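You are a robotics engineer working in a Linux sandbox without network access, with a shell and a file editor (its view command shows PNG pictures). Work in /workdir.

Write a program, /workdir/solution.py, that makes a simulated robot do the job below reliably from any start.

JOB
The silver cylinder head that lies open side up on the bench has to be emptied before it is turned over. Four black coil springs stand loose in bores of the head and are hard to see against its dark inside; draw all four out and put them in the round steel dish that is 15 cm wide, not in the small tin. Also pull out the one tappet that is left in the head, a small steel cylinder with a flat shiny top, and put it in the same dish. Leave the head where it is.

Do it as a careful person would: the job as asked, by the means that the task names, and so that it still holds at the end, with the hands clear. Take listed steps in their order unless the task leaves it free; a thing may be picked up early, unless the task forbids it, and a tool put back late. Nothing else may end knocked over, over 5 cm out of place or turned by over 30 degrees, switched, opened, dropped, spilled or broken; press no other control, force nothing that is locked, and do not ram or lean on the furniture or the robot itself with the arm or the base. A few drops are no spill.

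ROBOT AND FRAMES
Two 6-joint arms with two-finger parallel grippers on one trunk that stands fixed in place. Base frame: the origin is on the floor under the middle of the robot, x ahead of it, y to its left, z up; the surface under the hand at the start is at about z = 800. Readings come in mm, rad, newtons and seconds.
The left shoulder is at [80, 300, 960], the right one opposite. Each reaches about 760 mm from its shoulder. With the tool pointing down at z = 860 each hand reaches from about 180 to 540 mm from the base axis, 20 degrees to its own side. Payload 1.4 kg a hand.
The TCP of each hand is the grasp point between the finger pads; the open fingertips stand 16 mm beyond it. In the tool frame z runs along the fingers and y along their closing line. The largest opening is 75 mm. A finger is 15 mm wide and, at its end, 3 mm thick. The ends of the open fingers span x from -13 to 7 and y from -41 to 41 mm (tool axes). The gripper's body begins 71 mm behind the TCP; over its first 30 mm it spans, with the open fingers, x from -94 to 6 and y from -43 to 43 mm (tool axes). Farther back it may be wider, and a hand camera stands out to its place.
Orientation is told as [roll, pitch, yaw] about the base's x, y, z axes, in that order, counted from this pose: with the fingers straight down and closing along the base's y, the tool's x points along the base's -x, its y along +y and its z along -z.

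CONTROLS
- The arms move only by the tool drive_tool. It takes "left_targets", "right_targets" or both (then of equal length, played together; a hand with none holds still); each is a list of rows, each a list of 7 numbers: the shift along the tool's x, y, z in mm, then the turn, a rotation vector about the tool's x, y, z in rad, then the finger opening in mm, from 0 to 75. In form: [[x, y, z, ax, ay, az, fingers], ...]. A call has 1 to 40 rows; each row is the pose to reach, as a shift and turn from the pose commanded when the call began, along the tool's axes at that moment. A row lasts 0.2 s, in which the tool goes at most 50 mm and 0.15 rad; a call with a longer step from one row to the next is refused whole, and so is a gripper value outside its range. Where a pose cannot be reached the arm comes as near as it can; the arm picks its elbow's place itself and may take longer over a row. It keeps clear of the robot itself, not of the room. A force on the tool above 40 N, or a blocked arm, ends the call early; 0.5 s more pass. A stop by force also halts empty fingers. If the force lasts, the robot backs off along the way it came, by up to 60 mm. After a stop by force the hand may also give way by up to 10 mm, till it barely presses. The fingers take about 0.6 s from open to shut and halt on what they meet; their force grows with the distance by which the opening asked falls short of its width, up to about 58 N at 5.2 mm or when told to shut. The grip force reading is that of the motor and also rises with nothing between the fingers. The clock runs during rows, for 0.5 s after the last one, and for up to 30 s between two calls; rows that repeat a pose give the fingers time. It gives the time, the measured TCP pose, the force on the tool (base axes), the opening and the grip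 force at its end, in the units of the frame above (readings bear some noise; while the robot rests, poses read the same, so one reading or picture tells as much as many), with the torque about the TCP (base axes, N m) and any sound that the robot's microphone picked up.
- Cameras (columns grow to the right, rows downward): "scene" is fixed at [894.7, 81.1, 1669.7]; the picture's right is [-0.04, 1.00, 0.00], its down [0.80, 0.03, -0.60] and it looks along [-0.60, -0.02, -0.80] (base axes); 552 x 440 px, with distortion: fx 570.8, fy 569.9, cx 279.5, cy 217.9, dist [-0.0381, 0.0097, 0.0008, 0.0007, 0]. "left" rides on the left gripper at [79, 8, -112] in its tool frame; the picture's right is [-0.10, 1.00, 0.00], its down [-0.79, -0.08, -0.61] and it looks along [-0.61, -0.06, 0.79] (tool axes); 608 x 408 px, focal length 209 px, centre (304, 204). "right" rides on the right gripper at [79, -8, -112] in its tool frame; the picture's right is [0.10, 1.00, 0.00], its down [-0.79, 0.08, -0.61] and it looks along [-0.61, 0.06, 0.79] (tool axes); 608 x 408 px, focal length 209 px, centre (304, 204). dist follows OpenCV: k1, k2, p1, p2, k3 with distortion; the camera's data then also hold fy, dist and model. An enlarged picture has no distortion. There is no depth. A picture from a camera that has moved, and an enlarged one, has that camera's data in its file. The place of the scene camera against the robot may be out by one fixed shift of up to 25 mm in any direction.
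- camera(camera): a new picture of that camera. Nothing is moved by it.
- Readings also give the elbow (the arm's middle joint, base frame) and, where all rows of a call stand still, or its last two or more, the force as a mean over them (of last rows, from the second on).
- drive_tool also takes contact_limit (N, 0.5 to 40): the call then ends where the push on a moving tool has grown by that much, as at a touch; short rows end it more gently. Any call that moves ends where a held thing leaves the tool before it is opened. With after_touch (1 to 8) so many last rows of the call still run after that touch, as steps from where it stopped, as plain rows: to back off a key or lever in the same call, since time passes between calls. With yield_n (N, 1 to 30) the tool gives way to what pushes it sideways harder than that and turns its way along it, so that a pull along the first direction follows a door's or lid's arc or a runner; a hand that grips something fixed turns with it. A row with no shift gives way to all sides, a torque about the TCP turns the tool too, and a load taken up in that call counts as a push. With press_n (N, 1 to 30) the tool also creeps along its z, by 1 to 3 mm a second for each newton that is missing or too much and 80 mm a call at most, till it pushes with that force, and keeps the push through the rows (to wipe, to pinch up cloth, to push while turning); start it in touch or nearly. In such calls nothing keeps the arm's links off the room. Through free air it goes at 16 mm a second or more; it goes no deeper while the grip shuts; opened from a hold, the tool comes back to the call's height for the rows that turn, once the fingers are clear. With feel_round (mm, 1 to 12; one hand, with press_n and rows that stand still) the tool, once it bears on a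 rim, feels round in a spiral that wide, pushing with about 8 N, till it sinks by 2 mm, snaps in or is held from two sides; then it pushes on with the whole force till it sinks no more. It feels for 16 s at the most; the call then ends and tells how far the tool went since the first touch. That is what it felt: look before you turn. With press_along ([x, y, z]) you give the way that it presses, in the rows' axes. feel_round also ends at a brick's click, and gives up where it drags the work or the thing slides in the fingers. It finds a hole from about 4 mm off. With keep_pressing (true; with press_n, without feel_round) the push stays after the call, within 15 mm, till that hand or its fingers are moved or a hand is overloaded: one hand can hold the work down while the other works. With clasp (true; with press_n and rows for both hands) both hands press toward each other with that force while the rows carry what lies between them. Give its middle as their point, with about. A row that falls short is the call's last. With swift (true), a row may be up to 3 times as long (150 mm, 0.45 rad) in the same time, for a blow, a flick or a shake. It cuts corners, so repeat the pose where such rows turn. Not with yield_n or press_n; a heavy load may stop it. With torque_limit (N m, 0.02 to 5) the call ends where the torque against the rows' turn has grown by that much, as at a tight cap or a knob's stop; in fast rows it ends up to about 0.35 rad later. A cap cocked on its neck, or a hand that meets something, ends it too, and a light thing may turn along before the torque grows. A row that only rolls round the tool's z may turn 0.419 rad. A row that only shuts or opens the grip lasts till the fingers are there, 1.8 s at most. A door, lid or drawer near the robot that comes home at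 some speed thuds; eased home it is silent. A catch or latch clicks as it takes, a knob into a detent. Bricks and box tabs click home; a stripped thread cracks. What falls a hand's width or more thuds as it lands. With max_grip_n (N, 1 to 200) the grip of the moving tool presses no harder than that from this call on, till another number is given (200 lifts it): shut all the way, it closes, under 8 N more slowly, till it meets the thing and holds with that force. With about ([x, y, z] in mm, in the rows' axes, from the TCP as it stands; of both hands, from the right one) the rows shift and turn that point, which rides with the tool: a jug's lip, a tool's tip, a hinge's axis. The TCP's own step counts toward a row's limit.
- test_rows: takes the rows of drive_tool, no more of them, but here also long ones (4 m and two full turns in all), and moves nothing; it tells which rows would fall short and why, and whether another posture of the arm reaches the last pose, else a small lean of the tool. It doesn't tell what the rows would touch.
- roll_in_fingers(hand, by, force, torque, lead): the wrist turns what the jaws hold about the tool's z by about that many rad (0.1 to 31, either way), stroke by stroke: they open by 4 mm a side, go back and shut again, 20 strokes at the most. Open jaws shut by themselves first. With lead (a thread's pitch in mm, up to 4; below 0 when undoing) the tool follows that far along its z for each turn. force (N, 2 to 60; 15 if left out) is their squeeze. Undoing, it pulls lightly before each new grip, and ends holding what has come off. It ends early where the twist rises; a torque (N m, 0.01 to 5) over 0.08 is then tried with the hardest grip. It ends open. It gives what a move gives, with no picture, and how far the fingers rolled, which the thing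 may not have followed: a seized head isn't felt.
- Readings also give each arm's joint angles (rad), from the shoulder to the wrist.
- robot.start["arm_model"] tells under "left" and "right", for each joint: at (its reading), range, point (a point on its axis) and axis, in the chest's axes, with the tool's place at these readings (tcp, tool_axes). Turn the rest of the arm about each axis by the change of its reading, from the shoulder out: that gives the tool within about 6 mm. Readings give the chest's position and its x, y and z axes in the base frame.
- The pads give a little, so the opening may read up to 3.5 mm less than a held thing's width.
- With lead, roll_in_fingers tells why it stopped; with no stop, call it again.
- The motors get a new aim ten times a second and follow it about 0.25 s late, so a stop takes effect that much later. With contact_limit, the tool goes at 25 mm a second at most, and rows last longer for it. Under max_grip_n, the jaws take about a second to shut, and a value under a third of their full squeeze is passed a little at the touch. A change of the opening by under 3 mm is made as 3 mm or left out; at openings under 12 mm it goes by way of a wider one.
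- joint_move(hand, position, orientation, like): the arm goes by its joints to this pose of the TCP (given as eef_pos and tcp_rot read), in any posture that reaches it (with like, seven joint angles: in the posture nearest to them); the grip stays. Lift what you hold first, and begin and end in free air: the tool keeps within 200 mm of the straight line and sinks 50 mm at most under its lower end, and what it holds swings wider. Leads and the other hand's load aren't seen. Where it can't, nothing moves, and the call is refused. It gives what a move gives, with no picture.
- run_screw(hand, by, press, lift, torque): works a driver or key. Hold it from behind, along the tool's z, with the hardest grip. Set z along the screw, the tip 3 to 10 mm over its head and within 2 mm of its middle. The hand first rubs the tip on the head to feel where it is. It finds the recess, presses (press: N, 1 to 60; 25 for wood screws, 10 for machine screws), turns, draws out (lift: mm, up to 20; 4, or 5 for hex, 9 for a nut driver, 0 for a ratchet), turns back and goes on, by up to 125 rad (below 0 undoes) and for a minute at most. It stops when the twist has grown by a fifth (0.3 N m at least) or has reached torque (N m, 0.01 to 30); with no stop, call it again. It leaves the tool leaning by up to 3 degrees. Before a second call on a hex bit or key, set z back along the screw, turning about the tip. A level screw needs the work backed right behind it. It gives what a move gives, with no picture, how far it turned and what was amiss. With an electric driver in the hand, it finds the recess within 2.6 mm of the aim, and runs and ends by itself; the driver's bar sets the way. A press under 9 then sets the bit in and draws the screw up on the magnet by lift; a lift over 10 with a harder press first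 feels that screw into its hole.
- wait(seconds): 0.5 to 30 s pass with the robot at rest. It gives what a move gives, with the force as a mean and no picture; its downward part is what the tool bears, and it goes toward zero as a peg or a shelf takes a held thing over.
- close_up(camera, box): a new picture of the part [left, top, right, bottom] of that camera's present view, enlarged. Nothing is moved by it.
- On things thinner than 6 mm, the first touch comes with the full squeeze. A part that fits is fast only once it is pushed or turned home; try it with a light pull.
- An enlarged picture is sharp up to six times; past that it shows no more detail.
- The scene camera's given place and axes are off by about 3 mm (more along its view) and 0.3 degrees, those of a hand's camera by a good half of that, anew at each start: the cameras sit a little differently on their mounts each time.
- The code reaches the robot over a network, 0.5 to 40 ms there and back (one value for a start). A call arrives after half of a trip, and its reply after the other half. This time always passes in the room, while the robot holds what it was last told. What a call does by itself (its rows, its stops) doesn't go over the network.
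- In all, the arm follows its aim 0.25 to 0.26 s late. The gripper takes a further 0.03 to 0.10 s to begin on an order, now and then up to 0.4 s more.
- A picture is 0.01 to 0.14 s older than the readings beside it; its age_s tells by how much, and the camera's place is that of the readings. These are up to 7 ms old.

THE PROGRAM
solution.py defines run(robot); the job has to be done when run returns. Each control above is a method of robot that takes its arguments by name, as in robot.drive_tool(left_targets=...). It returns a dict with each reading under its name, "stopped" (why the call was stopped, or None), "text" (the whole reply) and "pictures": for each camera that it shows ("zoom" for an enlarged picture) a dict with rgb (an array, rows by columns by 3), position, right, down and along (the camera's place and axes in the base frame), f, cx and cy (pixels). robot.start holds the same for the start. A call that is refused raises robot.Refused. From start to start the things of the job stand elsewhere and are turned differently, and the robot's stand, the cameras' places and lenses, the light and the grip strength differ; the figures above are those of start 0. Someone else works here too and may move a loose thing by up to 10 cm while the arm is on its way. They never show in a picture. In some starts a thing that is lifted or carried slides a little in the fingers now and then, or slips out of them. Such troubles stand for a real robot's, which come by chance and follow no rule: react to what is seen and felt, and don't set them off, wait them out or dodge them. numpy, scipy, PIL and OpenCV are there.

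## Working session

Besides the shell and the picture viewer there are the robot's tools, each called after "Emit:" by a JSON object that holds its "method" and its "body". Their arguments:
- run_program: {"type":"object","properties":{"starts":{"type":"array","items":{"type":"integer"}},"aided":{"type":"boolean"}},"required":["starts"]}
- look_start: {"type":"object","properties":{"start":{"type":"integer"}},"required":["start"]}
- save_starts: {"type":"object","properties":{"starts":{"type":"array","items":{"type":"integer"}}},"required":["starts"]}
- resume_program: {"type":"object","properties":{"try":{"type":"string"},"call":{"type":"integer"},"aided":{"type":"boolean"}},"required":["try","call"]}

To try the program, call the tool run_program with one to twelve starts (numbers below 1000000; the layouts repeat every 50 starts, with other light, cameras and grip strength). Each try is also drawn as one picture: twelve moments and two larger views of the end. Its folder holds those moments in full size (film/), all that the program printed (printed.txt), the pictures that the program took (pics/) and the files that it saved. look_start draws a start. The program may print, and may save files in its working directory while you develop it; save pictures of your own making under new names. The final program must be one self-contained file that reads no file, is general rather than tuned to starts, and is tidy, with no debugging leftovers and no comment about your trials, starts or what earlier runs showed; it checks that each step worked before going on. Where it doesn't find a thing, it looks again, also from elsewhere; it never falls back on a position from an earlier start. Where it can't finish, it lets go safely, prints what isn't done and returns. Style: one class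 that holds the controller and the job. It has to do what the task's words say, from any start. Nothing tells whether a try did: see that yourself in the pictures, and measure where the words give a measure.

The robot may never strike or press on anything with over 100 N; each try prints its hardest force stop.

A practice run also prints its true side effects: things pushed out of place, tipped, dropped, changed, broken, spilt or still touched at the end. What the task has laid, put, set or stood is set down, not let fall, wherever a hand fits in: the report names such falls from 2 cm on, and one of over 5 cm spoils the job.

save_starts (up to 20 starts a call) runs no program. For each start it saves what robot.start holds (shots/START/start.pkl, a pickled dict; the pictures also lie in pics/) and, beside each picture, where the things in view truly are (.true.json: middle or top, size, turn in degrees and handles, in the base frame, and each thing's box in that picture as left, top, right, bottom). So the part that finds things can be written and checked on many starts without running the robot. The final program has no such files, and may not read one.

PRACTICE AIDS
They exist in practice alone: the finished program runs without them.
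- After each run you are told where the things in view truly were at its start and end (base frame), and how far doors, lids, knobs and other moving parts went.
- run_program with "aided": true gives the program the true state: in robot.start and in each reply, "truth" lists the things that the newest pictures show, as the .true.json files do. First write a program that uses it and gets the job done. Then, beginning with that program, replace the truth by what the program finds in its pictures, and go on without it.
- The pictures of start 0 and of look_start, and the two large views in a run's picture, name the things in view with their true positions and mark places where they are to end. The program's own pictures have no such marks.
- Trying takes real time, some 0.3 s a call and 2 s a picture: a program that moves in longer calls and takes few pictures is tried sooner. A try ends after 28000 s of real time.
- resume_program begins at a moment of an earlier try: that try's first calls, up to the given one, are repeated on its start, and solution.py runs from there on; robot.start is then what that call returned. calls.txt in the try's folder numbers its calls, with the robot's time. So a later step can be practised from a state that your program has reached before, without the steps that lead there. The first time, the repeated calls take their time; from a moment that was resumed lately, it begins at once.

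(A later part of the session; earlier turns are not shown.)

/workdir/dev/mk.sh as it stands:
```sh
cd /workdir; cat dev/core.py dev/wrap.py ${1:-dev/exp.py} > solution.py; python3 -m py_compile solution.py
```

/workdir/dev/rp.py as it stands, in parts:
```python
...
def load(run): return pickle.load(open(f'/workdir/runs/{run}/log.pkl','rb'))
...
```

Emit:
{"method": "run_program", "body": {"starts": [318,333,351,357,364,371,377,382], "aided": true}}

```text
start 318: the program ran to its end; ended at 354 s after 214 calls; force stops 0; side effects: none; picture: runs/037_start318/film.png
truly, at the start (base frame, mm): valve spring middle [583.0, -196.0, 916.0], turned -90.0 degrees; spring dish top [705.0, 200.0, 814.0], turned 60.0 degrees; valve spring middle [583.0, -142.0, 916.0], turned -90.0 degrees; valve spring middle [583.0, -108.0, 916.0], turned -90.0 degrees; valve spring middle [583.0, -56.0, 916.0], turned -90.0 degrees; number one tappet middle [582.0, -21.0, 907.0], turned -90.0 degrees; twin-cam cylinder head middle [588.0, -170.0, 880.0], turned -90.0 degrees; spring dish middle [705.0, 200.0, 821.0], turned 60.0 degrees
truly, at the end (base frame, mm): valve spring middle [583.0, -196.0, 916.0], turned -90.0 degrees; spring dish top [705.0, 200.0, 814.0], turned 60.0 degrees; valve spring middle [583.0, -142.0, 916.0], turned -90.0 degrees; valve spring middle [583.0, -108.0, 916.0], turned -90.0 degrees; valve spring middle [741.0, 172.0, 835.0], turned 171.0 degrees; number one tappet middle [745.0, 217.0, 826.0], turned -126.0 degrees; twin-cam cylinder head middle [588.0, -170.0, 880.0], turned -90.0 degrees; spring dish middle [705.0, 200.0, 821.0], turned 60.0 degrees
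truly, parts that move: degreaser bottle trigger turns from 0 (shut) to 20 (open) degrees: -0 at the start, -0 to -0 on the way, -0 at the end
Setback: a spring slipped out of the right hand
Setback: test drop
Done: all five parts are in the dish.

start 333: the program ran to its end; ended at 303 s after 185 calls; force stops 0; side effects: none; picture: runs/037_start333/film.png
truly, at the start (base frame, mm): valve spring middle [533.0, -196.0, 916.0], turned -90.0 degrees; spring dish top [636.0, 295.0, 814.0], turned -132.0 degrees; valve spring middle [533.0, -142.0, 916.0], turned -90.0 degrees; valve spring middle [533.0, -108.0, 916.0], turned -90.0 degrees; valve spring middle [533.0, -56.0, 916.0], turned -90.0 degrees; number one tappet middle [532.0, -21.0, 907.0], turned -90.0 degrees; twin-cam cylinder head middle [538.0, -170.0, 880.0], turned -90.0 degrees; spring dish middle [636.0, 295.0, 821.0], turned -132.0 degrees
truly, at the end (base frame, mm): valve spring middle [533.0, -196.0, 916.0], turned -90.0 degrees; spring dish top [636.0, 295.0, 814.0], turned -132.0 degrees; valve spring middle [533.0, -142.0, 916.0], turned -90.0 degrees; valve spring middle [533.0, -108.0, 916.0], turned -90.0 degrees; valve spring middle [674.0, 275.0, 835.0], turned -156.0 degrees; number one tappet middle [667.0, 317.0, 826.0], turned -118.0 degrees; twin-cam cylinder head middle [538.0, -170.0, 880.0], turned -90.0 degrees; spring dish middle [636.0, 295.0, 821.0], turned -132.0 degrees
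truly, parts that move: flywheel turns from 0 (shut) to 360 (open) degrees: -0 at the start, -0 to -0 on the way, -0 at the end
Setback: test drop
Done: all five parts are in the dish.

start 351: the program ran to its end; ended at 306 s after 188 calls; force stops 0; side effects: none; picture: runs/037_start351/film.png
truly, at the start (base frame, mm): valve spring middle [583.0, -196.0, 916.0], turned -90.0 degrees; spring dish top [597.0, 214.0, 814.0], turned 25.0 degrees; valve spring middle [583.0, -142.0, 916.0], turned -90.0 degrees; valve spring middle [583.0, -108.0, 916.0], turned -90.0 degrees; valve spring middle [583.0, -56.0, 916.0], turned -90.0 degrees; number one tappet middle [582.0, -21.0, 907.0], turned -90.0 degrees; spring dish middle [597.0, 214.0, 821.0], turned 25.0 degrees; twin-cam cylinder head middle [588.0, -170.0, 880.0], turned -90.0 degrees
truly, at the end (base frame, mm): valve spring middle [583.0, -196.0, 916.0], turned -90.0 degrees; spring dish top [597.0, 214.0, 814.0], turned 25.0 degrees; valve spring middle [583.0, -142.0, 916.0], turned -90.0 degrees; valve spring middle [583.0, -108.0, 916.0], turned -90.0 degrees; valve spring middle [625.0, 189.0, 835.0], turned -169.0 degrees; number one tappet middle [623.0, 233.0, 826.0], turned 129.0 degrees; twin-cam cylinder head middle [588.0, -170.0, 880.0], turned -90.0 degrees; spring dish middle [597.0, 214.0, 821.0], turned 25.0 degrees
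Setback: test drop
Done: all five parts are in the dish.

start 357: the program ran to its end; ended at 311 s after 186 calls; force stops 0; side effects: none; picture: runs/037_start357/film.png
truly, at the start (base frame, mm): valve spring middle [533.0, -246.0, 916.0], turned -90.0 degrees; spring dish top [536.0, 162.0, 814.0], turned -65.0 degrees; valve spring middle [533.0, -192.0, 916.0], turned -90.0 degrees; valve spring middle [533.0, -158.0, 916.0], turned -90.0 degrees; valve spring middle [533.0, -106.0, 916.0], turned -90.0 degrees; number one tappet middle [532.0, -71.0, 907.0], turned -90.0 degrees; twin-cam cylinder head middle [538.0, -220.0, 880.0], turned -90.0 degrees; spring dish middle [536.0, 162.0, 821.0], turned -65.0 degrees
truly, at the end (base frame, mm): valve spring middle [533.0, -246.0, 916.0], turned -90.0 degrees; spring dish top [536.0, 162.0, 814.0], turned -65.0 degrees; valve spring middle [533.0, -192.0, 916.0], turned -90.0 degrees; valve spring middle [533.0, -158.0, 916.0], turned -90.0 degrees; valve spring middle [559.0, 133.0, 835.0], turned -174.0 degrees; number one tappet middle [570.0, 175.0, 826.0], turned -163.0 degrees; twin-cam cylinder head middle [538.0, -220.0, 880.0], turned -90.0 degrees; spring dish middle [536.0, 162.0, 821.0], turned -65.0 degrees
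truly, parts that move: flywheel turns from 0 (shut) to 360 (open) degrees: -0 at the start, -0 to -0 on the way, -0 at the end
Setback: test drop
Done: all five parts are in the dish.

start 364: the program ran to its end; ended at 311 s after 182 calls; force stops 0; side effects: none; picture: runs/037_start364/film.png
truly, at the start (base frame, mm): valve spring middle [583.0, -246.0, 916.0], turned -90.0 degrees; spring dish top [613.0, 190.0, 814.0], turned 119.0 degrees; valve spring middle [583.0, -192.0, 916.0], turned -90.0 degrees; valve spring middle [583.0, -158.0, 916.0], turned -90.0 degrees; valve spring middle [583.0, -106.0, 916.0], turned -90.0 degrees; number one tappet middle [582.0, -71.0, 907.0], turned -90.0 degrees; spring dish middle [613.0, 190.0, 821.0], turned 119.0 degrees; twin-cam cylinder head middle [588.0, -220.0, 880.0], turned -90.0 degrees
truly, at the end (base frame, mm): valve spring middle [583.0, -246.0, 916.0], turned -90.0 degrees; spring dish top [613.0, 190.0, 814.0], turned 119.0 degrees; valve spring middle [583.0, -192.0, 916.0], turned -90.0 degrees; valve spring middle [583.0, -158.0, 916.0], turned -90.0 degrees; valve spring middle [644.0, 162.0, 835.0], turned -175.0 degrees; number one tappet middle [652.0, 206.0, 826.0], turned -115.0 degrees; twin-cam cylinder head middle [588.0, -220.0, 880.0], turned -90.0 degrees; spring dish middle [613.0, 190.0, 821.0], turned 119.0 degrees
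Setback: test drop
Done: all five parts are in the dish.

start 371: the program ran to its end; ended at 399 s after 234 calls; force stops 0; side effects: none; picture: runs/037_start371/film.png
truly, at the start (base frame, mm): valve spring middle [583.0, -196.0, 916.0], turned -90.0 degrees; spring dish top [520.0, 177.0, 814.0], turned 173.0 degrees; valve spring middle [583.0, -142.0, 916.0], turned -90.0 degrees; valve spring middle [583.0, -108.0, 916.0], turned -90.0 degrees; valve spring middle [583.0, -56.0, 916.0], turned -90.0 degrees; number one tappet middle [582.0, -21.0, 907.0], turned -90.0 degrees; spring dish middle [520.0, 177.0, 821.0], turned 173.0 degrees; twin-cam cylinder head middle [588.0, -170.0, 880.0], turned -90.0 degrees
truly, at the end (base frame, mm): valve spring middle [583.0, -196.0, 916.0], turned -90.0 degrees; spring dish top [520.0, 177.0, 814.0], turned 173.0 degrees; valve spring middle [583.0, -142.0, 916.0], turned -90.0 degrees; valve spring middle [583.0, -108.0, 916.0], turned -90.0 degrees; valve spring middle [551.0, 148.0, 835.0], turned 119.0 degrees; number one tappet middle [554.0, 192.0, 826.0], turned -152.0 degrees; spring dish middle [520.0, 177.0, 821.0], turned 173.0 degrees; twin-cam cylinder head middle [588.0, -170.0, 880.0], turned -90.0 degrees
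Setback: a spring slipped out of the right hand
Setback: the left hand could not take the spring over
Setback: test drop
Done: all five parts are in the dish.

start 377: the program ran to its end; ended at 309 s after 184 calls; force stops 0; side effects: none; picture: runs/037_start377/film.png
truly, at the start (base frame, mm): valve spring middle [533.0, -246.0, 916.0], turned -90.0 degrees; spring dish top [556.0, 171.0, 814.0], turned -127.0 degrees; valve spring middle [533.0, -192.0, 916.0], turned -90.0 degrees; valve spring middle [533.0, -158.0, 916.0], turned -90.0 degrees; valve spring middle [533.0, -106.0, 916.0], turned -90.0 degrees; number one tappet middle [532.0, -71.0, 907.0], turned -90.0 degrees; twin-cam cylinder head middle [538.0, -220.0, 880.0], turned -90.0 degrees; spring dish middle [556.0, 171.0, 821.0], turned -127.0 degrees
truly, at the end (base frame, mm): valve spring middle [533.0, -246.0, 916.0], turned -90.0 degrees; spring dish top [556.0, 171.0, 814.0], turned -127.0 degrees; valve spring middle [533.0, -192.0, 916.0], turned -90.0 degrees; valve spring middle [533.0, -158.0, 916.0], turned -90.0 degrees; valve spring middle [583.0, 142.0, 835.0], turned -171.0 degrees; number one tappet middle [587.0, 186.0, 826.0], turned -149.0 degrees; twin-cam cylinder head middle [538.0, -220.0, 880.0], turned -90.0 degrees; spring dish middle [556.0, 171.0, 821.0], turned -127.0 degrees
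truly, parts that move: flywheel turns from 0 (shut) to 360 (open) degrees: -0 at the start, -0 to -0 on the way, -0 at the end
Setback: test drop
Done: all five parts are in the dish.

start 382: the program ran to its end; ended at 309 s after 188 calls; force stops 0; side effects: none; picture: runs/037_start382/film.png
truly, at the start (base frame, mm): valve spring middle [483.0, -196.0, 916.0], turned -90.0 degrees; spring dish top [621.0, 241.0, 814.0], turned -67.0 degrees; valve spring middle [483.0, -142.0, 916.0], turned -90.0 degrees; valve spring middle [483.0, -108.0, 916.0], turned -90.0 degrees; valve spring middle [483.0, -56.0, 916.0], turned -90.0 degrees; number one tappet middle [482.0, -21.0, 907.0], turned -90.0 degrees; spring dish middle [621.0, 241.0, 821.0], turned -67.0 degrees; twin-cam cylinder head middle [488.0, -170.0, 880.0], turned -90.0 degrees; cotton rag middle [751.0, 557.0, 817.0], its own corners [[822.0, 660.0, 801.0], [843.0, 517.0, 801.0], [763.0, 592.0, 847.0], [615.0, 662.0, 801.0]], 23% lying open
truly, at the end (base frame, mm): valve spring middle [483.0, -196.0, 916.0], turned -90.0 degrees; spring dish top [621.0, 241.0, 814.0], turned -67.0 degrees; valve spring middle [483.0, -142.0, 916.0], turned -90.0 degrees; valve spring middle [483.0, -108.0, 916.0], turned -90.0 degrees; valve spring middle [654.0, 216.0, 835.0], turned -165.0 degrees; number one tappet middle [646.0, 261.0, 826.0], turned -150.0 degrees; twin-cam cylinder head middle [488.0, -170.0, 880.0], turned -90.0 degrees; spring dish middle [621.0, 241.0, 821.0], turned -67.0 degrees; stripped engine middle [858.0, -428.0, 1102.0], turned -115.0 degrees
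truly, parts that move: flywheel turns from 0 (shut) to 360 (open) degrees: -0 at the start, -0 to -0 on the way, -0 at the end; degreaser bottle trigger turns from 0 (shut) to 20 (open) degrees: -0 at the start, -0 to -0 on the way, -0 at the end
Setback: test drop
Done: all five parts are in the dish.
```

```bash
cd /workdir; for s in 318 371; do echo == $s; sed -n '1,/test drop/p' runs/037_start$s/notes.txt | grep -E "grasp|grip|TROUBLE|traced|down|offer|take|TEXT" | cut -c1-170 | head -48; done; echo; grep -E "grasp|grip|TROUBLE" runs/036_start318/notes.txt | head -4 | cut -c1-170
```

```text
== 318
24 t=62.1 grasp 6 2.12 0.65 [-0.35  0.94  0.  ] [0. 0. 1.] 0.65
35 t=75.2 down [-1.   0.4 11.2] [8.  2.9 2.4]
36 t=75.9 down [-0.1  0.9 11. ] [11.3  5.3  2.8]
37 t=76.8 down [-0.21  0.71  1.49] [6.8 3.6 1.7]
38 t=77.6 down [0.01 0.52 0.59] [7.5 3.2 1.9]
39 t=78.7 grip 23.20 [0.11 0.41 0.6 ]
40 TEXT stopped in row 6 (right hand): the held thing left the tool; the commanded pose is now the measured one
40 t=80.6 TROUBLE a spring slipped out of the right hand
57 t=105.0 traced 6 [  1.5   1.  -11.7] [-0.1  -0.01  0.99] 0.08
57 t=105.0 grasp 6 2.12 0.65 [-0.35  0.94  0.  ] [0. 0. 1.] 0.65
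69 t=125.2 down [ 0.3 -0.3 19.6] [4.7 2.1 1.5]
70 t=126.1 down [-0.   0.1  4. ] [7.5 4.  1.5]
71 t=126.8 down [-0.1  0.1  3.3] [5.9 3.4 2. ]
72 t=127.6 down [-0.23 -1.35 -1.54] [ 0.5  0.2 -0.5]
73 t=128.7 grip 22.80 [-0.77 -0.37 -1.3 ]
82 t=150.7 offer [ 0.9 -7.1  2.1] [-32.2 -18.2  -2. ]
85 t=153.4 offer [ 1.4 -7.7  2.4] [-13.7  -6.7  -0.2]
88 t=155.7 offer [-0.1 -7.4  1.2] [-1.4 -4.6  1. ]
91 t=157.6 offer [ 0.4 -7.3  1.4] [-0.22  0.78 -0.57]
92 t=159.1 take 22.80 22.40
118 t=201.2 grasp 7 1.46 0.75 [-0.87  0.5   0.  ] [0. 0. 1.] 0.75
130 t=214.6 down [ 0.5  0.9 19.3] [7.8 3.2 2.6]
131 t=215.6 down [ 0.5 -0.5 10.4] [12.6  4.6  2.5]
132 t=216.5 down [-0.1 -0.5  4.9] [6.3 3.8 2.1]
133 t=217.2 down [ 0.25 -0.22 -0.15] [7.2 2.6 2. ]
134 t=218.4 grip 26.40 [ 0.24 -0.   -0.17]
135 TEXT heard: pop
137 t=221.9 TROUBLE test drop
== 371
25 t=61.9 grasp 6 2.12 0.65 [-0.37  0.93  0.  ] [0. 0. 1.] 0.65
36 t=74.3 down [ 1.  -0.3 18.6] [ 3.2  1.5 -0.2]
37 t=75.2 down [-0.5 -0.2  3.5] [5.2 3.5 1.8]
38 t=76.0 down [-0.5 -0.3  3.6] [6.9 3.5 1.7]
39 t=76.7 down [0.42 0.14 0.5 ] [9.2 3.6 1.5]
40 t=77.8 grip 23.10 [0.47 0.41 0.3 ]
41 TEXT stopped in row 7 (right hand): the held thing left the tool; the commanded pose is now the measured one
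41 t=80.3 TROUBLE a spring slipped out of the right hand
58 t=105.0 traced 6 [12.2  5.4 -9.5] [0.58 0.81 0.02] 0.15
58 t=105.0 grasp 6 -6.74 0.60 [-0.75  0.54 -0.38] [0.58 0.81 0.02] -1.13
70 t=128.2 down [-0.1 -1.1 23.1] [-2.3 -0.4 -0.9]
71 t=129.3 down [ 1.4  1.1 10.3] [4.9 3.6 1.1]
72 t=130.3 down [1.5 1.4 6. ] [4.  2.2 1.5]
73 t=131.2 down [2.3 2.1 2.3] [8.1 3.5 1.8]
74 t=132.3 grip 22.90 [2.3 1.9 2.2]
75 TEXT heard: pop
83 t=154.2 offer False False
86 t=156.4 offer False False
89 t=158.3 offer False False
91 t=161.4 TROUBLE the left hand could not take the spring over
100 t=194.1 offer [-11.5 -11.5   5.4] [-35.3 -26.6 -12.5]
103 t=196.9 offer [ -9.7 -14.2   7.9] [-18.3  -5.4  -1.8]
106 t=199.1 offer [ -9.6 -14.9   8.3] [-4.7 -4.   0.2]
109 t=201.2 offer [ -9.6 -14.9   8.1] [ 0.18  1.76 -0.34]
110 t=202.6 take 21.60 21.80
136 t=248.0 grasp 7 1.30 0.80 [-0.87  0.49  0.  ] [0. 0. 1.] 0.80
148 t=261.4 down [ 0.4 -0.3 23.5] [6.5 2.6 1.1]
149 t=262.5 down [-0.6 -0.1  7.8] [8.4 3.2 2.2]
150 t=263.2 down [1.1 0.3 5.4] [6.3 2.3 1.9]
151 t=264.1 down [ 0.86  0.28 -0.03] [8.1 2.7 1.6]
152 t=265.2 grip 26.60 [0.27 1.26 0.1 ]
155 t=269.2 TROUBLE test drop

24 t=62.3 grasp 6 2.12 0.65 [-0.35  0.94  0.  ] [0. 0. 1.] 0.65
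39 t=77.7 grip 23.20 [0.32 0.25 0.07]
86 t=155.1 grasp 7 1.47 0.75 [-0.87  0.5   0.  ] [0. 0. 1.] 0.75
102 t=172.2 grip 26.40 [-0.3  -0.54 -0.04]
```

```bash
cd /workdir; for f in runs/0{1,2,3}*/notes.txt; do grep -H -B3 "held thing left" $f | grep -E "grip|held thing" | sed 's/runs\///;s/\/notes.txt//' | cut -c1-120; done | head -60; cat > dev/sl2.py <<'E'
from rp import *
for run,n in (('037_start318',40),('037_start371',41),('036_start318',40),('037_start333',40)):
    for e in load(run):
        if n-1<=e['n']<=n: r=e['reply']; print(run,e['n'],e['call'],r.get('right_eef_pos'),r.get('right_ft_force'),r.get('right_opening'),r.get('right_finger_force'))
E
cd dev; python3 sl2.py
```

```text
014_start56-74 t=131.0 grip 22.00 [ 1.16  0.09 -1.  ]
014_start56:75 STOP stopped in row 7 (right hand): the held thing left the tool; the commanded pose is now the measured 
014_start56:75 TEXT stopped in row 7 (right hand): the held thing left the tool; the commanded pose is now the measured 
018_start103-157 t=231.6 grip 21.60 [0.72 0.09 0.27]
018_start103:158 STOP stopped in row 6 (right hand): the held thing left the tool; the commanded pose is now the measure
018_start103:158 TEXT stopped in row 6 (right hand): the held thing left the tool; the commanded pose is now the measure
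032_start212-270 t=406.7 grip 22.50 [ 1.03 -1.76  0.27]
032_start212:272 STOP stopped in row 4 (right hand): the held thing left the tool; the commanded pose is now the measure
032_start212:272 TEXT stopped in row 4 (right hand): the held thing left the tool; the commanded pose is now the measure
032_start212-480 t=733.8 grip 23.10 [ 0.67 -0.08 -0.51]
032_start212:483 STOP stopped in row 10 (right hand): the held thing left the tool; the commanded pose is now the measur
032_start212:483 TEXT stopped in row 10 (right hand): the held thing left the tool; the commanded pose is now the measur
032_start214-304 t=456.6 grip 21.70 [ 0.17  1.67 -0.22]
032_start214:305 STOP stopped in row 7 (right hand): the held thing left the tool; the commanded pose is now the measure
032_start214:305 TEXT stopped in row 7 (right hand): the held thing left the tool; the commanded pose is now the measure
034_start233-280 t=439.0 grip 26.60 [-0.39  0.28  1.75]
034_start233:281 STOP stopped in row 7 (right hand): the held thing left the tool; the commanded pose is now the measure
034_start233:281 TEXT stopped in row 7 (right hand): the held thing left the tool; the commanded pose is now the measure
036_start303-146 t=238.1 grip 26.50 [0.55 1.04 1.65]
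036_start303:148 STOP stopped in row 5 (right hand): the held thing left the tool; the commanded pose is now the measure
036_start303:148 TEXT stopped in row 5 (right hand): the held thing left the tool; the commanded pose is now the measure
036_start303-181 t=291.0 grip 26.80 [2.5 0.7 2.7]
036_start303:184 STOP stopped in row 4 (right hand): the held thing left the tool; the commanded pose is now the measure
036_start303:184 TEXT stopped in row 4 (right hand): the held thing left the tool; the commanded pose is now the measure
036_start320:175 STOP stopped in row 1 (left hand): the held thing left the tool; the commanded pose is now the measured
036_start320:175 TEXT stopped in row 1 (left hand): the held thing left the tool; the commanded pose is now the measured
036_start326-142 t=223.5 grip 26.70 [-0.21  0.23 -0.97]
036_start326:144 STOP stopped in row 4 (right hand): the held thing left the tool; the commanded pose is now the measure
036_start326:144 TEXT stopped in row 4 (right hand): the held thing left the tool; the commanded pose is now the measure
037_start318-39 t=78.7 grip 23.20 [0.11 0.41 0.6 ]
037_start318:40 STOP stopped in row 6 (right hand): the held thing left the tool; the commanded pose is now the measured
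037_start318:40 TEXT stopped in row 6 (right hand): the held thing left the tool; the commanded pose is now the measured
037_start371-40 t=77.8 grip 23.10 [0.47 0.41 0.3 ]
037_start371:41 STOP stopped in row 7 (right hand): the held thing left the tool; the commanded pose is now the measured
037_start371:41 TEXT stopped in row 7 (right hand): the held thing left the tool; the commanded pose is now the measured
037_start318 39 drive_tool [574.4, -54.0, 946.8] [5.1, 2.3, -0.1] 23.2 53.2
037_start318 40 drive_tool [575.1, -54.4, 993.1] [2.1, 0.5, 0.5] 0.0 40.8
037_start371 40 drive_tool [576.9, -54.0, 944.6] [8.1, 3.1, 1.1] 23.1 58.0
037_start371 41 drive_tool [576.9, -55.0, 1000.0] [0.6, 0.1, 1.1] 0.0 41.6
036_start318 39 drive_tool [574.5, -53.8, 947.0] [5.1, 2.0, 1.2] 23.2 52.6
036_start318 40 drive_tool [573.7, -54.4, 997.7] [-7.7, -4.4, -4.4] 23.2 53.0
037_start333 39 drive_tool [528.3, -61.0, 939.0] [-1.4, -0.8, -0.3] 31.1 0.0
037_start333 40 drive_tool [528.3, -60.9, 939.3] [3.0, 1.5, 0.7] 22.9 50.1
```

```bash
cd /workdir; cp dev/core.py dev/core_v12.py; bash dev/mk.sh; cat dev/exp.py; cat dev/rep.py
```

```text
def run(robot):
    def body(j):
        att = j.attempt
        def attempt(step):
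            ok = att(step)
            if not ok:
                for c in ('scene', 'left', 'right'): j.robot.camera(camera=c)
            return ok
        j.attempt = attempt
        j.run()
    dev_run(robot, body)
import sys,glob,re,numpy as np
for f in sorted(glob.glob(f'/workdir/runs/{sys.argv[1]}_*/notes.txt')):
    L=open(f).read().split('\n'); print(f.split('/')[-2],end=': ')
    num=lambda l:[float(x) for x in re.findall(r'-?\d+\.?\d*',l.split(' ',3)[3])]
    G=np.array([num(l) for l in L if re.match(r'\d+ t=\S+ grip ',l)]); 
    O=[num(L[i-1])[-3:] for i,l in enumerate(L) if re.match(r'\d+ t=\S+ take ',l) and ' offer ' in L[i-1]]
    C=[num(l)[0] for l in L if re.match(r'\d+ t=\S+ covered ',l)]
    print('grips',len(G),np.abs(G[:,1:]).max(0) if len(G) else '','offers',sum(' offer ' in l for l in L),'None',sum(' offer False' in l for l in L),np.abs(O).max(0) if O else '','cov',np.diff(C)[::2].astype(int))
    for l in L:
        if re.search('TROUBLE|TEXT|no head|no dish|Error|LOOSE',l) and 'heard: pop' not in l: print('    ',l[:150])
```

Emit:
{"method": "run_program", "body": {"starts": [402,405,409,411,415,419,423,428,431,434], "aided": true}}

```text
start 402: the program ran to its end; ended at 531 s after 329 calls; force stops 0; side effects: none; picture: runs/038_start402/film.png
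truly, at the start (base frame, mm): valve spring middle [533.0, -246.0, 916.0], turned -90.0 degrees; spring dish top [531.0, 214.0, 814.0], turned -143.0 degrees; valve spring middle [533.0, -192.0, 916.0], turned -90.0 degrees; valve spring middle [533.0, -158.0, 916.0], turned -90.0 degrees; valve spring middle [533.0, -106.0, 916.0], turned -90.0 degrees; number one tappet middle [532.0, -71.0, 907.0], turned -90.0 degrees; spring dish middle [531.0, 214.0, 821.0], turned -143.0 degrees; twin-cam cylinder head middle [538.0, -220.0, 880.0], turned -90.0 degrees
truly, at the end (base frame, mm): valve spring middle [534.0, 252.0, 835.0], turned 172.0 degrees; spring dish top [531.0, 214.0, 814.0], turned -143.0 degrees; valve spring middle [521.0, 177.0, 835.0], turned -179.0 degrees; valve spring middle [563.0, 232.0, 835.0], turned 170.0 degrees; valve spring middle [558.0, 188.0, 835.0], turned -167.0 degrees; number one tappet middle [506.0, 219.0, 826.0], turned -124.0 degrees; twin-cam cylinder head middle [538.0, -220.0, 880.0], turned -90.0 degrees; spring dish middle [531.0, 214.0, 821.0], turned -143.0 degrees
truly, parts that move: flywheel turns from 0 (shut) to 360 (open) degrees: -0 at the start, -0 to -0 on the way, -0 at the end
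Done: all five parts are in the dish.

start 405: the program ran to its end; ended at 546 s after 341 calls; force stops 0; side effects: none; picture: runs/038_start405/film.png
truly, at the start (base frame, mm): valve spring middle [533.0, -146.0, 916.0], turned -90.0 degrees; spring dish top [523.0, 295.0, 814.0], turned -174.0 degrees; valve spring middle [533.0, -92.0, 916.0], turned -90.0 degrees; valve spring middle [533.0, -58.0, 916.0], turned -90.0 degrees; valve spring middle [533.0, -6.0, 916.0], turned -90.0 degrees; number one tappet middle [532.0, 29.0, 907.0], turned -90.0 degrees; spring dish middle [523.0, 295.0, 821.0], turned -174.0 degrees; twin-cam cylinder head middle [538.0, -120.0, 880.0], turned -90.0 degrees
truly, at the end (base frame, mm): valve spring middle [521.0, 333.0, 835.0], turned -153.0 degrees; spring dish top [523.0, 295.0, 814.0], turned -174.0 degrees; valve spring middle [520.0, 256.0, 835.0], turned -162.0 degrees; valve spring middle [554.0, 317.0, 835.0], turned -133.0 degrees; valve spring middle [553.0, 273.0, 835.0], turned -165.0 degrees; number one tappet middle [497.0, 296.0, 826.0], turned -118.0 degrees; spring dish middle [523.0, 295.0, 821.0], turned -174.0 degrees; twin-cam cylinder head middle [538.0, -120.0, 880.0], turned -90.0 degrees
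truly, parts that move: flywheel turns from 0 (shut) to 360 (open) degrees: -0 at the start, -0 to -0 on the way, -0 at the end
Done: all five parts are in the dish.

start 409: the program ran to its end; ended at 519 s after 323 calls; force stops 0; side effects: none; picture: runs/038_start409/film.png
truly, at the start (base frame, mm): valve spring middle [533.0, -296.0, 916.0], turned -90.0 degrees; spring dish top [652.0, 179.0, 814.0], turned -64.0 degrees; valve spring middle [533.0, -242.0, 916.0], turned -90.0 degrees; valve spring middle [533.0, -208.0, 916.0], turned -90.0 degrees; valve spring middle [533.0, -156.0, 916.0], turned -90.0 degrees; number one tappet middle [532.0, -121.0, 907.0], turned -90.0 degrees; twin-cam cylinder head middle [538.0, -270.0, 880.0], turned -90.0 degrees; spring dish middle [652.0, 179.0, 821.0], turned -64.0 degrees; cotton rag middle [801.0, 457.0, 817.0], its own corners [[872.0, 560.0, 801.0], [893.0, 417.0, 801.0], [813.0, 492.0, 847.0], [665.0, 562.0, 801.0]], 23% lying open
truly, at the end (base frame, mm): valve spring middle [657.0, 216.0, 835.0], turned 170.0 degrees; spring dish top [652.0, 179.0, 814.0], turned -64.0 degrees; valve spring middle [642.0, 142.0, 835.0], turned -177.0 degrees; valve spring middle [687.0, 195.0, 835.0], turned 171.0 degrees; valve spring middle [681.0, 151.0, 835.0], turned 179.0 degrees; number one tappet middle [625.0, 186.0, 826.0], turned -120.0 degrees; twin-cam cylinder head middle [538.0, -270.0, 880.0], turned -90.0 degrees; spring dish middle [652.0, 179.0, 821.0], turned -64.0 degrees
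truly, parts that move: flywheel turns from 0 (shut) to 360 (open) degrees: -0 at the start, -0 to -0 on the way, -0 at the end; degreaser bottle trigger turns from 0 (shut) to 20 (open) degrees: -0 at the start, -0 to -0 on the way, -0 at the end
Done: all five parts are in the dish.

start 411: the program ran to its end; ended at 522 s after 325 calls; force stops 0; side effects: none; picture: runs/038_start411/film.png
truly, at the start (base frame, mm): valve spring middle [483.0, -246.0, 916.0], turned -90.0 degrees; spring dish top [485.0, 157.0, 814.0], turned 13.0 degrees; valve spring middle [483.0, -192.0, 916.0], turned -90.0 degrees; valve spring middle [483.0, -158.0, 916.0], turned -90.0 degrees; valve spring middle [483.0, -106.0, 916.0], turned -90.0 degrees; number one tappet middle [482.0, -71.0, 907.0], turned -90.0 degrees; spring dish middle [485.0, 157.0, 821.0], turned 13.0 degrees; twin-cam cylinder head middle [488.0, -220.0, 880.0], turned -90.0 degrees; cotton rag middle [751.0, 507.0, 817.0], its own corners [[822.0, 610.0, 801.0], [843.0, 467.0, 801.0], [763.0, 542.0, 847.0], [615.0, 612.0, 801.0]], 23% lying open
truly, at the end (base frame, mm): valve spring middle [492.0, 194.0, 835.0], turned 164.0 degrees; spring dish top [485.0, 157.0, 814.0], turned 13.0 degrees; valve spring middle [471.0, 121.0, 835.0], turned 174.0 degrees; valve spring middle [521.0, 170.0, 835.0], turned 163.0 degrees; valve spring middle [508.0, 127.0, 835.0], turned -178.0 degrees; number one tappet middle [458.0, 166.0, 826.0], turned -124.0 degrees; twin-cam cylinder head middle [488.0, -220.0, 880.0], turned -90.0 degrees; spring dish middle [485.0, 157.0, 821.0], turned 13.0 degrees
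truly, parts that move: flywheel turns from 0 (shut) to 360 (open) degrees: -0 at the start, -0 to -0 on the way, -0 at the end
Done: all five parts are in the dish.

start 415: the program ran to its end; ended at 522 s after 323 calls; force stops 0; side effects: none; picture: runs/038_start415/film.png
truly, at the start (base frame, mm): valve spring middle [583.0, -246.0, 916.0], turned -90.0 degrees; spring dish top [513.0, 223.0, 814.0], turned 161.0 degrees; valve spring middle [583.0, -192.0, 916.0], turned -90.0 degrees; valve spring middle [583.0, -158.0, 916.0], turned -90.0 degrees; valve spring middle [583.0, -106.0, 916.0], turned -90.0 degrees; number one tappet middle [582.0, -71.0, 907.0], turned -90.0 degrees; spring dish middle [513.0, 223.0, 821.0], turned 161.0 degrees; twin-cam cylinder head middle [588.0, -220.0, 880.0], turned -90.0 degrees
truly, at the end (base frame, mm): valve spring middle [518.0, 261.0, 835.0], turned 172.0 degrees; spring dish top [513.0, 223.0, 814.0], turned 161.0 degrees; valve spring middle [501.0, 186.0, 835.0], turned 172.0 degrees; valve spring middle [550.0, 240.0, 835.0], turned 171.0 degrees; valve spring middle [541.0, 197.0, 835.0], turned -168.0 degrees; number one tappet middle [488.0, 228.0, 826.0], turned -129.0 degrees; spring dish middle [513.0, 223.0, 821.0], turned 161.0 degrees; twin-cam cylinder head middle [588.0, -220.0, 880.0], turned -90.0 degrees
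truly, parts that move: flywheel turns from 0 (shut) to 360 (open) degrees: -0 at the start, -0 to -0 on the way, -0 at the end
Done: all five parts are in the dish.

start 419: the program ran to its end; ended at 539 s after 344 calls; force stops 0; side effects: none; picture: runs/038_start419/film.png
truly, at the start (base frame, mm): valve spring middle [533.0, -196.0, 916.0], turned -90.0 degrees; spring dish top [469.0, 282.0, 814.0], turned -110.0 degrees; valve spring middle [533.0, -142.0, 916.0], turned -90.0 degrees; valve spring middle [533.0, -108.0, 916.0], turned -90.0 degrees; valve spring middle [533.0, -56.0, 916.0], turned -90.0 degrees; number one tappet middle [532.0, -21.0, 907.0], turned -90.0 degrees; spring dish middle [469.0, 282.0, 821.0], turned -110.0 degrees; twin-cam cylinder head middle [538.0, -170.0, 880.0], turned -90.0 degrees
truly, at the end (base frame, mm): valve spring middle [470.0, 320.0, 835.0], turned -161.0 degrees; spring dish top [469.0, 282.0, 814.0], turned -110.0 degrees; valve spring middle [466.0, 244.0, 835.0], turned -166.0 degrees; valve spring middle [500.0, 303.0, 835.0], turned -137.0 degrees; valve spring middle [503.0, 260.0, 835.0], turned -165.0 degrees; number one tappet middle [446.0, 284.0, 826.0], turned -124.0 degrees; spring dish middle [469.0, 282.0, 821.0], turned -110.0 degrees; twin-cam cylinder head middle [538.0, -170.0, 880.0], turned -90.0 degrees
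truly, parts that move: flywheel turns from 0 (shut) to 360 (open) degrees: -0 at the start, -0 to -0 on the way, -0 at the end
Done: all five parts are in the dish.

start 423: the program ran to its end; ended at 517 s after 333 calls; force stops 0; side effects: none; picture: runs/038_start423/film.png
truly, at the start (base frame, mm): valve spring middle [583.0, -246.0, 916.0], turned -90.0 degrees; spring dish top [741.0, 183.0, 814.0], turned -177.0 degrees; valve spring middle [583.0, -192.0, 916.0], turned -90.0 degrees; valve spring middle [583.0, -158.0, 916.0], turned -90.0 degrees; valve spring middle [583.0, -106.0, 916.0], turned -90.0 degrees; number one tappet middle [582.0, -71.0, 907.0], turned -90.0 degrees; twin-cam cylinder head middle [588.0, -220.0, 880.0], turned -90.0 degrees; spring dish middle [741.0, 183.0, 821.0], turned -177.0 degrees
truly, at the end (base frame, mm): valve spring middle [738.0, 222.0, 835.0], turned 172.0 degrees; spring dish top [741.0, 183.0, 814.0], turned -177.0 degrees; valve spring middle [724.0, 147.0, 835.0], turned 171.0 degrees; valve spring middle [770.0, 200.0, 835.0], turned 170.0 degrees; valve spring middle [765.0, 157.0, 835.0], turned -167.0 degrees; number one tappet middle [710.0, 188.0, 826.0], turned -134.0 degrees; twin-cam cylinder head middle [588.0, -220.0, 880.0], turned -90.0 degrees; spring dish middle [741.0, 183.0, 821.0], turned -177.0 degrees
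truly, parts that move: degreaser bottle trigger turns from 0 (shut) to 20 (open) degrees: -0 at the start, -0 to -0 on the way, -0 at the end; flywheel turns from 0 (shut) to 360 (open) degrees: -0 at the start, -0 to -0 on the way, -0 at the end
Done: all five parts are in the dish.

start 428: the program ran to its end; ended at 575 s after 368 calls; force stops 0; side effects: none; picture: runs/038_start428/film.png
truly, at the start (base frame, mm): valve spring middle [533.0, -146.0, 916.0], turned -90.0 degrees; spring dish top [687.0, 289.0, 814.0], turned 75.0 degrees; valve spring middle [533.0, -92.0, 916.0], turned -90.0 degrees; valve spring middle [533.0, -58.0, 916.0], turned -90.0 degrees; valve spring middle [533.0, -6.0, 916.0], turned -90.0 degrees; number one tappet middle [532.0, 29.0, 907.0], turned -90.0 degrees; twin-cam cylinder head middle [538.0, -120.0, 880.0], turned -90.0 degrees; spring dish middle [687.0, 289.0, 821.0], turned 75.0 degrees
truly, at the end (base frame, mm): valve spring middle [684.0, 326.0, 835.0], turned -154.0 degrees; spring dish top [687.0, 289.0, 814.0], turned 76.0 degrees; valve spring middle [685.0, 250.0, 835.0], turned -161.0 degrees; valve spring middle [720.0, 311.0, 835.0], turned -135.0 degrees; valve spring middle [717.0, 267.0, 835.0], turned -162.0 degrees; number one tappet middle [660.0, 290.0, 826.0], turned -118.0 degrees; twin-cam cylinder head middle [538.0, -120.0, 880.0], turned -90.0 degrees; spring dish middle [687.0, 289.0, 821.0], turned 76.0 degrees
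truly, parts that move: flywheel turns from 0 (shut) to 360 (open) degrees: -0 at the start, -0 to -0 on the way, -0 at the end; degreaser bottle trigger turns from 0 (shut) to 20 (open) degrees: -0 at the start, -0 to -0 on the way, -0 at the end
Setback: a spring slipped out of the right hand
Done: all five parts are in the dish.

start 431: the program ran to its end; ended at 522 s after 323 calls; force stops 0; side effects: none; picture: runs/038_start431/film.png
truly, at the start (base frame, mm): valve spring middle [533.0, -246.0, 916.0], turned -90.0 degrees; spring dish top [615.0, 220.0, 814.0], turned -171.0 degrees; valve spring middle [533.0, -192.0, 916.0], turned -90.0 degrees; valve spring middle [533.0, -158.0, 916.0], turned -90.0 degrees; valve spring middle [533.0, -106.0, 916.0], turned -90.0 degrees; number one tappet middle [532.0, -71.0, 907.0], turned -90.0 degrees; twin-cam cylinder head middle [538.0, -220.0, 880.0], turned -90.0 degrees; spring dish middle [615.0, 220.0, 821.0], turned -171.0 degrees
truly, at the end (base frame, mm): valve spring middle [616.0, 257.0, 835.0], turned 173.0 degrees; spring dish top [615.0, 220.0, 814.0], turned -171.0 degrees; valve spring middle [606.0, 183.0, 835.0], turned -172.0 degrees; valve spring middle [650.0, 237.0, 835.0], turned 173.0 degrees; valve spring middle [642.0, 194.0, 835.0], turned -168.0 degrees; number one tappet middle [588.0, 225.0, 826.0], turned -121.0 degrees; twin-cam cylinder head middle [538.0, -220.0, 880.0], turned -90.0 degrees; spring dish middle [615.0, 220.0, 821.0], turned -171.0 degrees
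truly, parts that move: flywheel turns from 0 (shut) to 360 (open) degrees: -0 at the start, -0 to -0 on the way, -0 at the end
Done: all five parts are in the dish.

start 434: the program ran to its end; ended at 520 s after 329 calls; force stops 0; side effects: none; picture: runs/038_start434/film.png
truly, at the start (base frame, mm): valve spring middle [533.0, -196.0, 916.0], turned -90.0 degrees; spring dish top [475.0, 242.0, 814.0], turned -1.0 degrees; valve spring middle [533.0, -142.0, 916.0], turned -90.0 degrees; valve spring middle [533.0, -108.0, 916.0], turned -90.0 degrees; valve spring middle [533.0, -56.0, 916.0], turned -90.0 degrees; number one tappet middle [532.0, -21.0, 907.0], turned -90.0 degrees; spring dish middle [475.0, 242.0, 821.0], turned -1.0 degrees; twin-cam cylinder head middle [538.0, -170.0, 880.0], turned -90.0 degrees
truly, at the end (base frame, mm): valve spring middle [476.0, 281.0, 835.0], turned -166.0 degrees; spring dish top [475.0, 242.0, 814.0], turned -1.0 degrees; valve spring middle [466.0, 205.0, 835.0], turned -169.0 degrees; valve spring middle [510.0, 260.0, 835.0], turned -141.0 degrees; valve spring middle [504.0, 217.0, 835.0], turned -172.0 degrees; number one tappet middle [449.0, 247.0, 826.0], turned -125.0 degrees; spring dish middle [475.0, 242.0, 821.0], turned -1.0 degrees; twin-cam cylinder head middle [538.0, -170.0, 880.0], turned -90.0 degrees
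truly, parts that move: flywheel turns from 0 (shut) to 360 (open) degrees: -0 at the start, -0 to -0 on the way, -0 at the end
Done: all five parts are in the dish.
```

```bash
cd /workdir; python3 dev/rep.py 038; grep -E "grasp|grip|TROUBLE|traced" runs/038_start428/notes.txt | cut -c1-130
```

```text
038_start402: grips 5 [1.1  0.52 1.89] offers 18 None 0 [1.53 2.3  0.9 ] cov [ 791  840 1233 1062 1185]
038_start405: grips 5 [1.08 1.1  2.1 ] offers 21 None 0 [0.72 1.28 2.6 ] cov [ 793  761 1157 1072 1085]
038_start409: grips 5 [1.34 0.57 1.63] offers 16 None 0 [2.1 2.1 0.9] cov [ 624  744 1028 1063 1423]
038_start411: grips 5 [0.67 0.47 1.77] offers 17 None 0 [2.6 1.4 2.1] cov [ 807  789 1287 1254 1184]
038_start415: grips 5 [0.76 0.38 2.4 ] offers 16 None 0 [2.9  2.6  0.32] cov [ 778  705 1332 1133 1191]
038_start419: grips 5 [0.84 0.48 1.98] offers 22 None 0 [0.9 1.5 2.3] cov [ 688  810 1223 1071 1131]
038_start423: grips 5 [0.97 0.65 0.93] offers 17 None 0 [2.3  1.6  0.44] cov [ 776  885 1203 1192 1213]
038_start428: grips 6 [0.6  0.73 3.1 ] offers 18 None 0 [2.3  2.3  0.56] cov [ 730  656  998 1108 1535]
     102 TEXT stopped in row 7 (right hand): the held thing left the tool; the commanded pose is now the measured one
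     102 t=174.1 TROUBLE a spring slipped out of the right hand
038_start431: grips 5 [1.19 0.9  0.92] offers 17 None 0 [2.3  1.85 1.54] cov [ 770  720 1037 1164 1394]
038_start434: grips 5 [0.66 0.62 4.4 ] offers 17 None 0 [1.07 2.5  1.5 ] cov [ 752  777 1292 1208 1177]
24 t=64.2 grasp 6 2.09 0.60 [-0.36  0.93  0.  ] [0. 0. 1.] 0.60
39 t=79.9 grip 23.10 [-0.33  0.18 -1.68]
86 t=155.2 grasp 5 1.97 0.50 [-0.7   0.72  0.  ] [0. 0. 1.] 0.50
101 t=171.5 grip 21.60 [-0.31 -0.06  0.55]
102 t=174.1 TROUBLE a spring slipped out of the right hand
122 t=200.7 traced 5 [  7.3   3.7 -11.2] [0.78 0.23 0.59] 0.08
122 t=200.7 grasp 5 -1.67 0.85 [-0.53  0.74  0.41] [0.78 0.23 0.59] 1.63
138 t=225.4 grip 22.50 [0.21 0.7  1.63]
187 t=300.2 grasp 4 2.32 0.45 [-0.4   0.92  0.  ] [0. 0. 1.] 0.45
202 t=315.5 grip 23.10 [-0.03  0.73  0.65]
251 t=393.1 grasp 3 2.32 0.45 [-0.38  0.92  0.  ] [0. 0. 1.] 0.45
266 t=409.6 grip 23.10 [-0.6 -0.1 -3.1]
309 t=480.8 grasp 7 1.72 0.65 [-0.89  0.46  0.  ] [0. 0. 1.] 0.65
324 t=497.7 grip 26.70 [ 0.02  0.54 -0.27]
```

```bash
cd /workdir; python3 dev/final.py solution.py; cp solution.py dev/final_v2.py; python3 -m py_compile solution.py && echo compiled; grep -nE "truth|open\(|pickle|note|import |print\(|start[0-9 ]|trial|debug|TODO" solution.py; python3 -m pyflakes solution.py 2>&1 | head; grep -nE "^\s*#" solution.py; tail -22 solution.py
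```

```text
unused {'_', '__init__'}
1239 lines; longest 120
compiled
5:from itertools import product
6:from types import SimpleNamespace
8:import cv2
9:import numpy as np
10:from scipy.optimize import least_squares
11:from scipy.spatial.distance import cdist
12:from scipy.spatial.transform import Rotation
238:        edges.extend((start + (end - start) * (k + 0.5) / count, dark) for k in range(count))
729:        self.play(hand, [self.forward(hand, start + (end - start) * share)[:2] for share in eased(count)])
1224:            print("Setback:", trouble)
1235:        print(f"Not done. Not seen in the dish: {missing}." if missing else "Done: all five parts are in the dish.")
python3.13: No module named pyflakes
17:# How far each joint may be from its reading, as a standard deviation.
24:# The head's own frame: z = 0 is its gasket face, y runs along the first row of bores.
31:# draw: how far from its end the right hand's pads hold a part; take: how far the left fingers reach over it;
32:# bare: how much of its free end may show clear of the right fingers;
33:# leaning: how far aside and how high its middle is when it leans in a bore's mouth;
34:# guesses, least_score: how thoroughly it is sought when astray, and from which score on it counts as seen.
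40:# In tool axes: the lowest corner of the fingers, and the place on the pads that a part's axis is to cross.
44:# Where the parts are stood in the dish, in their order: away from the shoulder and across.
47:# Parts pass from hand to hand end to end, with the fingers crossed and the left camera facing the ceiling.
54:# How far the part is taken to have swivelled in the right fingers, offer by offer.
101:# ---------------------------------------------------------------- pictures
229:# ---------------------------------------------------------------- the head
460:# ---------------------------------------------------------------- the dish
523:# ---------------------------------------------------------------- the fingers and what they hold
631:    # ------------------------------------------------------------ kinematics
688:    # ------------------------------------------------------------ motion
769:    # ------------------------------------------------------------ looking
965:    # ------------------------------------------------------------ drawing a part out
1075:    # ------------------------------------------------------------ passing it on
1131:    # ------------------------------------------------------------ setting it down
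1176:    # ------------------------------------------------------------ the job

    def attempt(self, step):
        try:
            step()
            return True
        except (RuntimeError, ValueError, cv2.error, self.robot.Refused) as trouble:
            print("Setback:", trouble)
            return False

    def run(self):
        while self.due and self.setbacks < MOST_SETBACKS:
            if not self.attempt(self.next_step()):
                self.setbacks += 1
                self.attempt(self.withdraw)
        self.attempt(self.let_go)
        self.attempt(self.withdraw)
        missing = ", ".join(part.name for part in self.due)
        print(f"Not done. Not seen in the dish: {missing}." if missing else "Done: all five parts are in the dish.")


def run(robot):
    HeadEmptier(robot).run()
```

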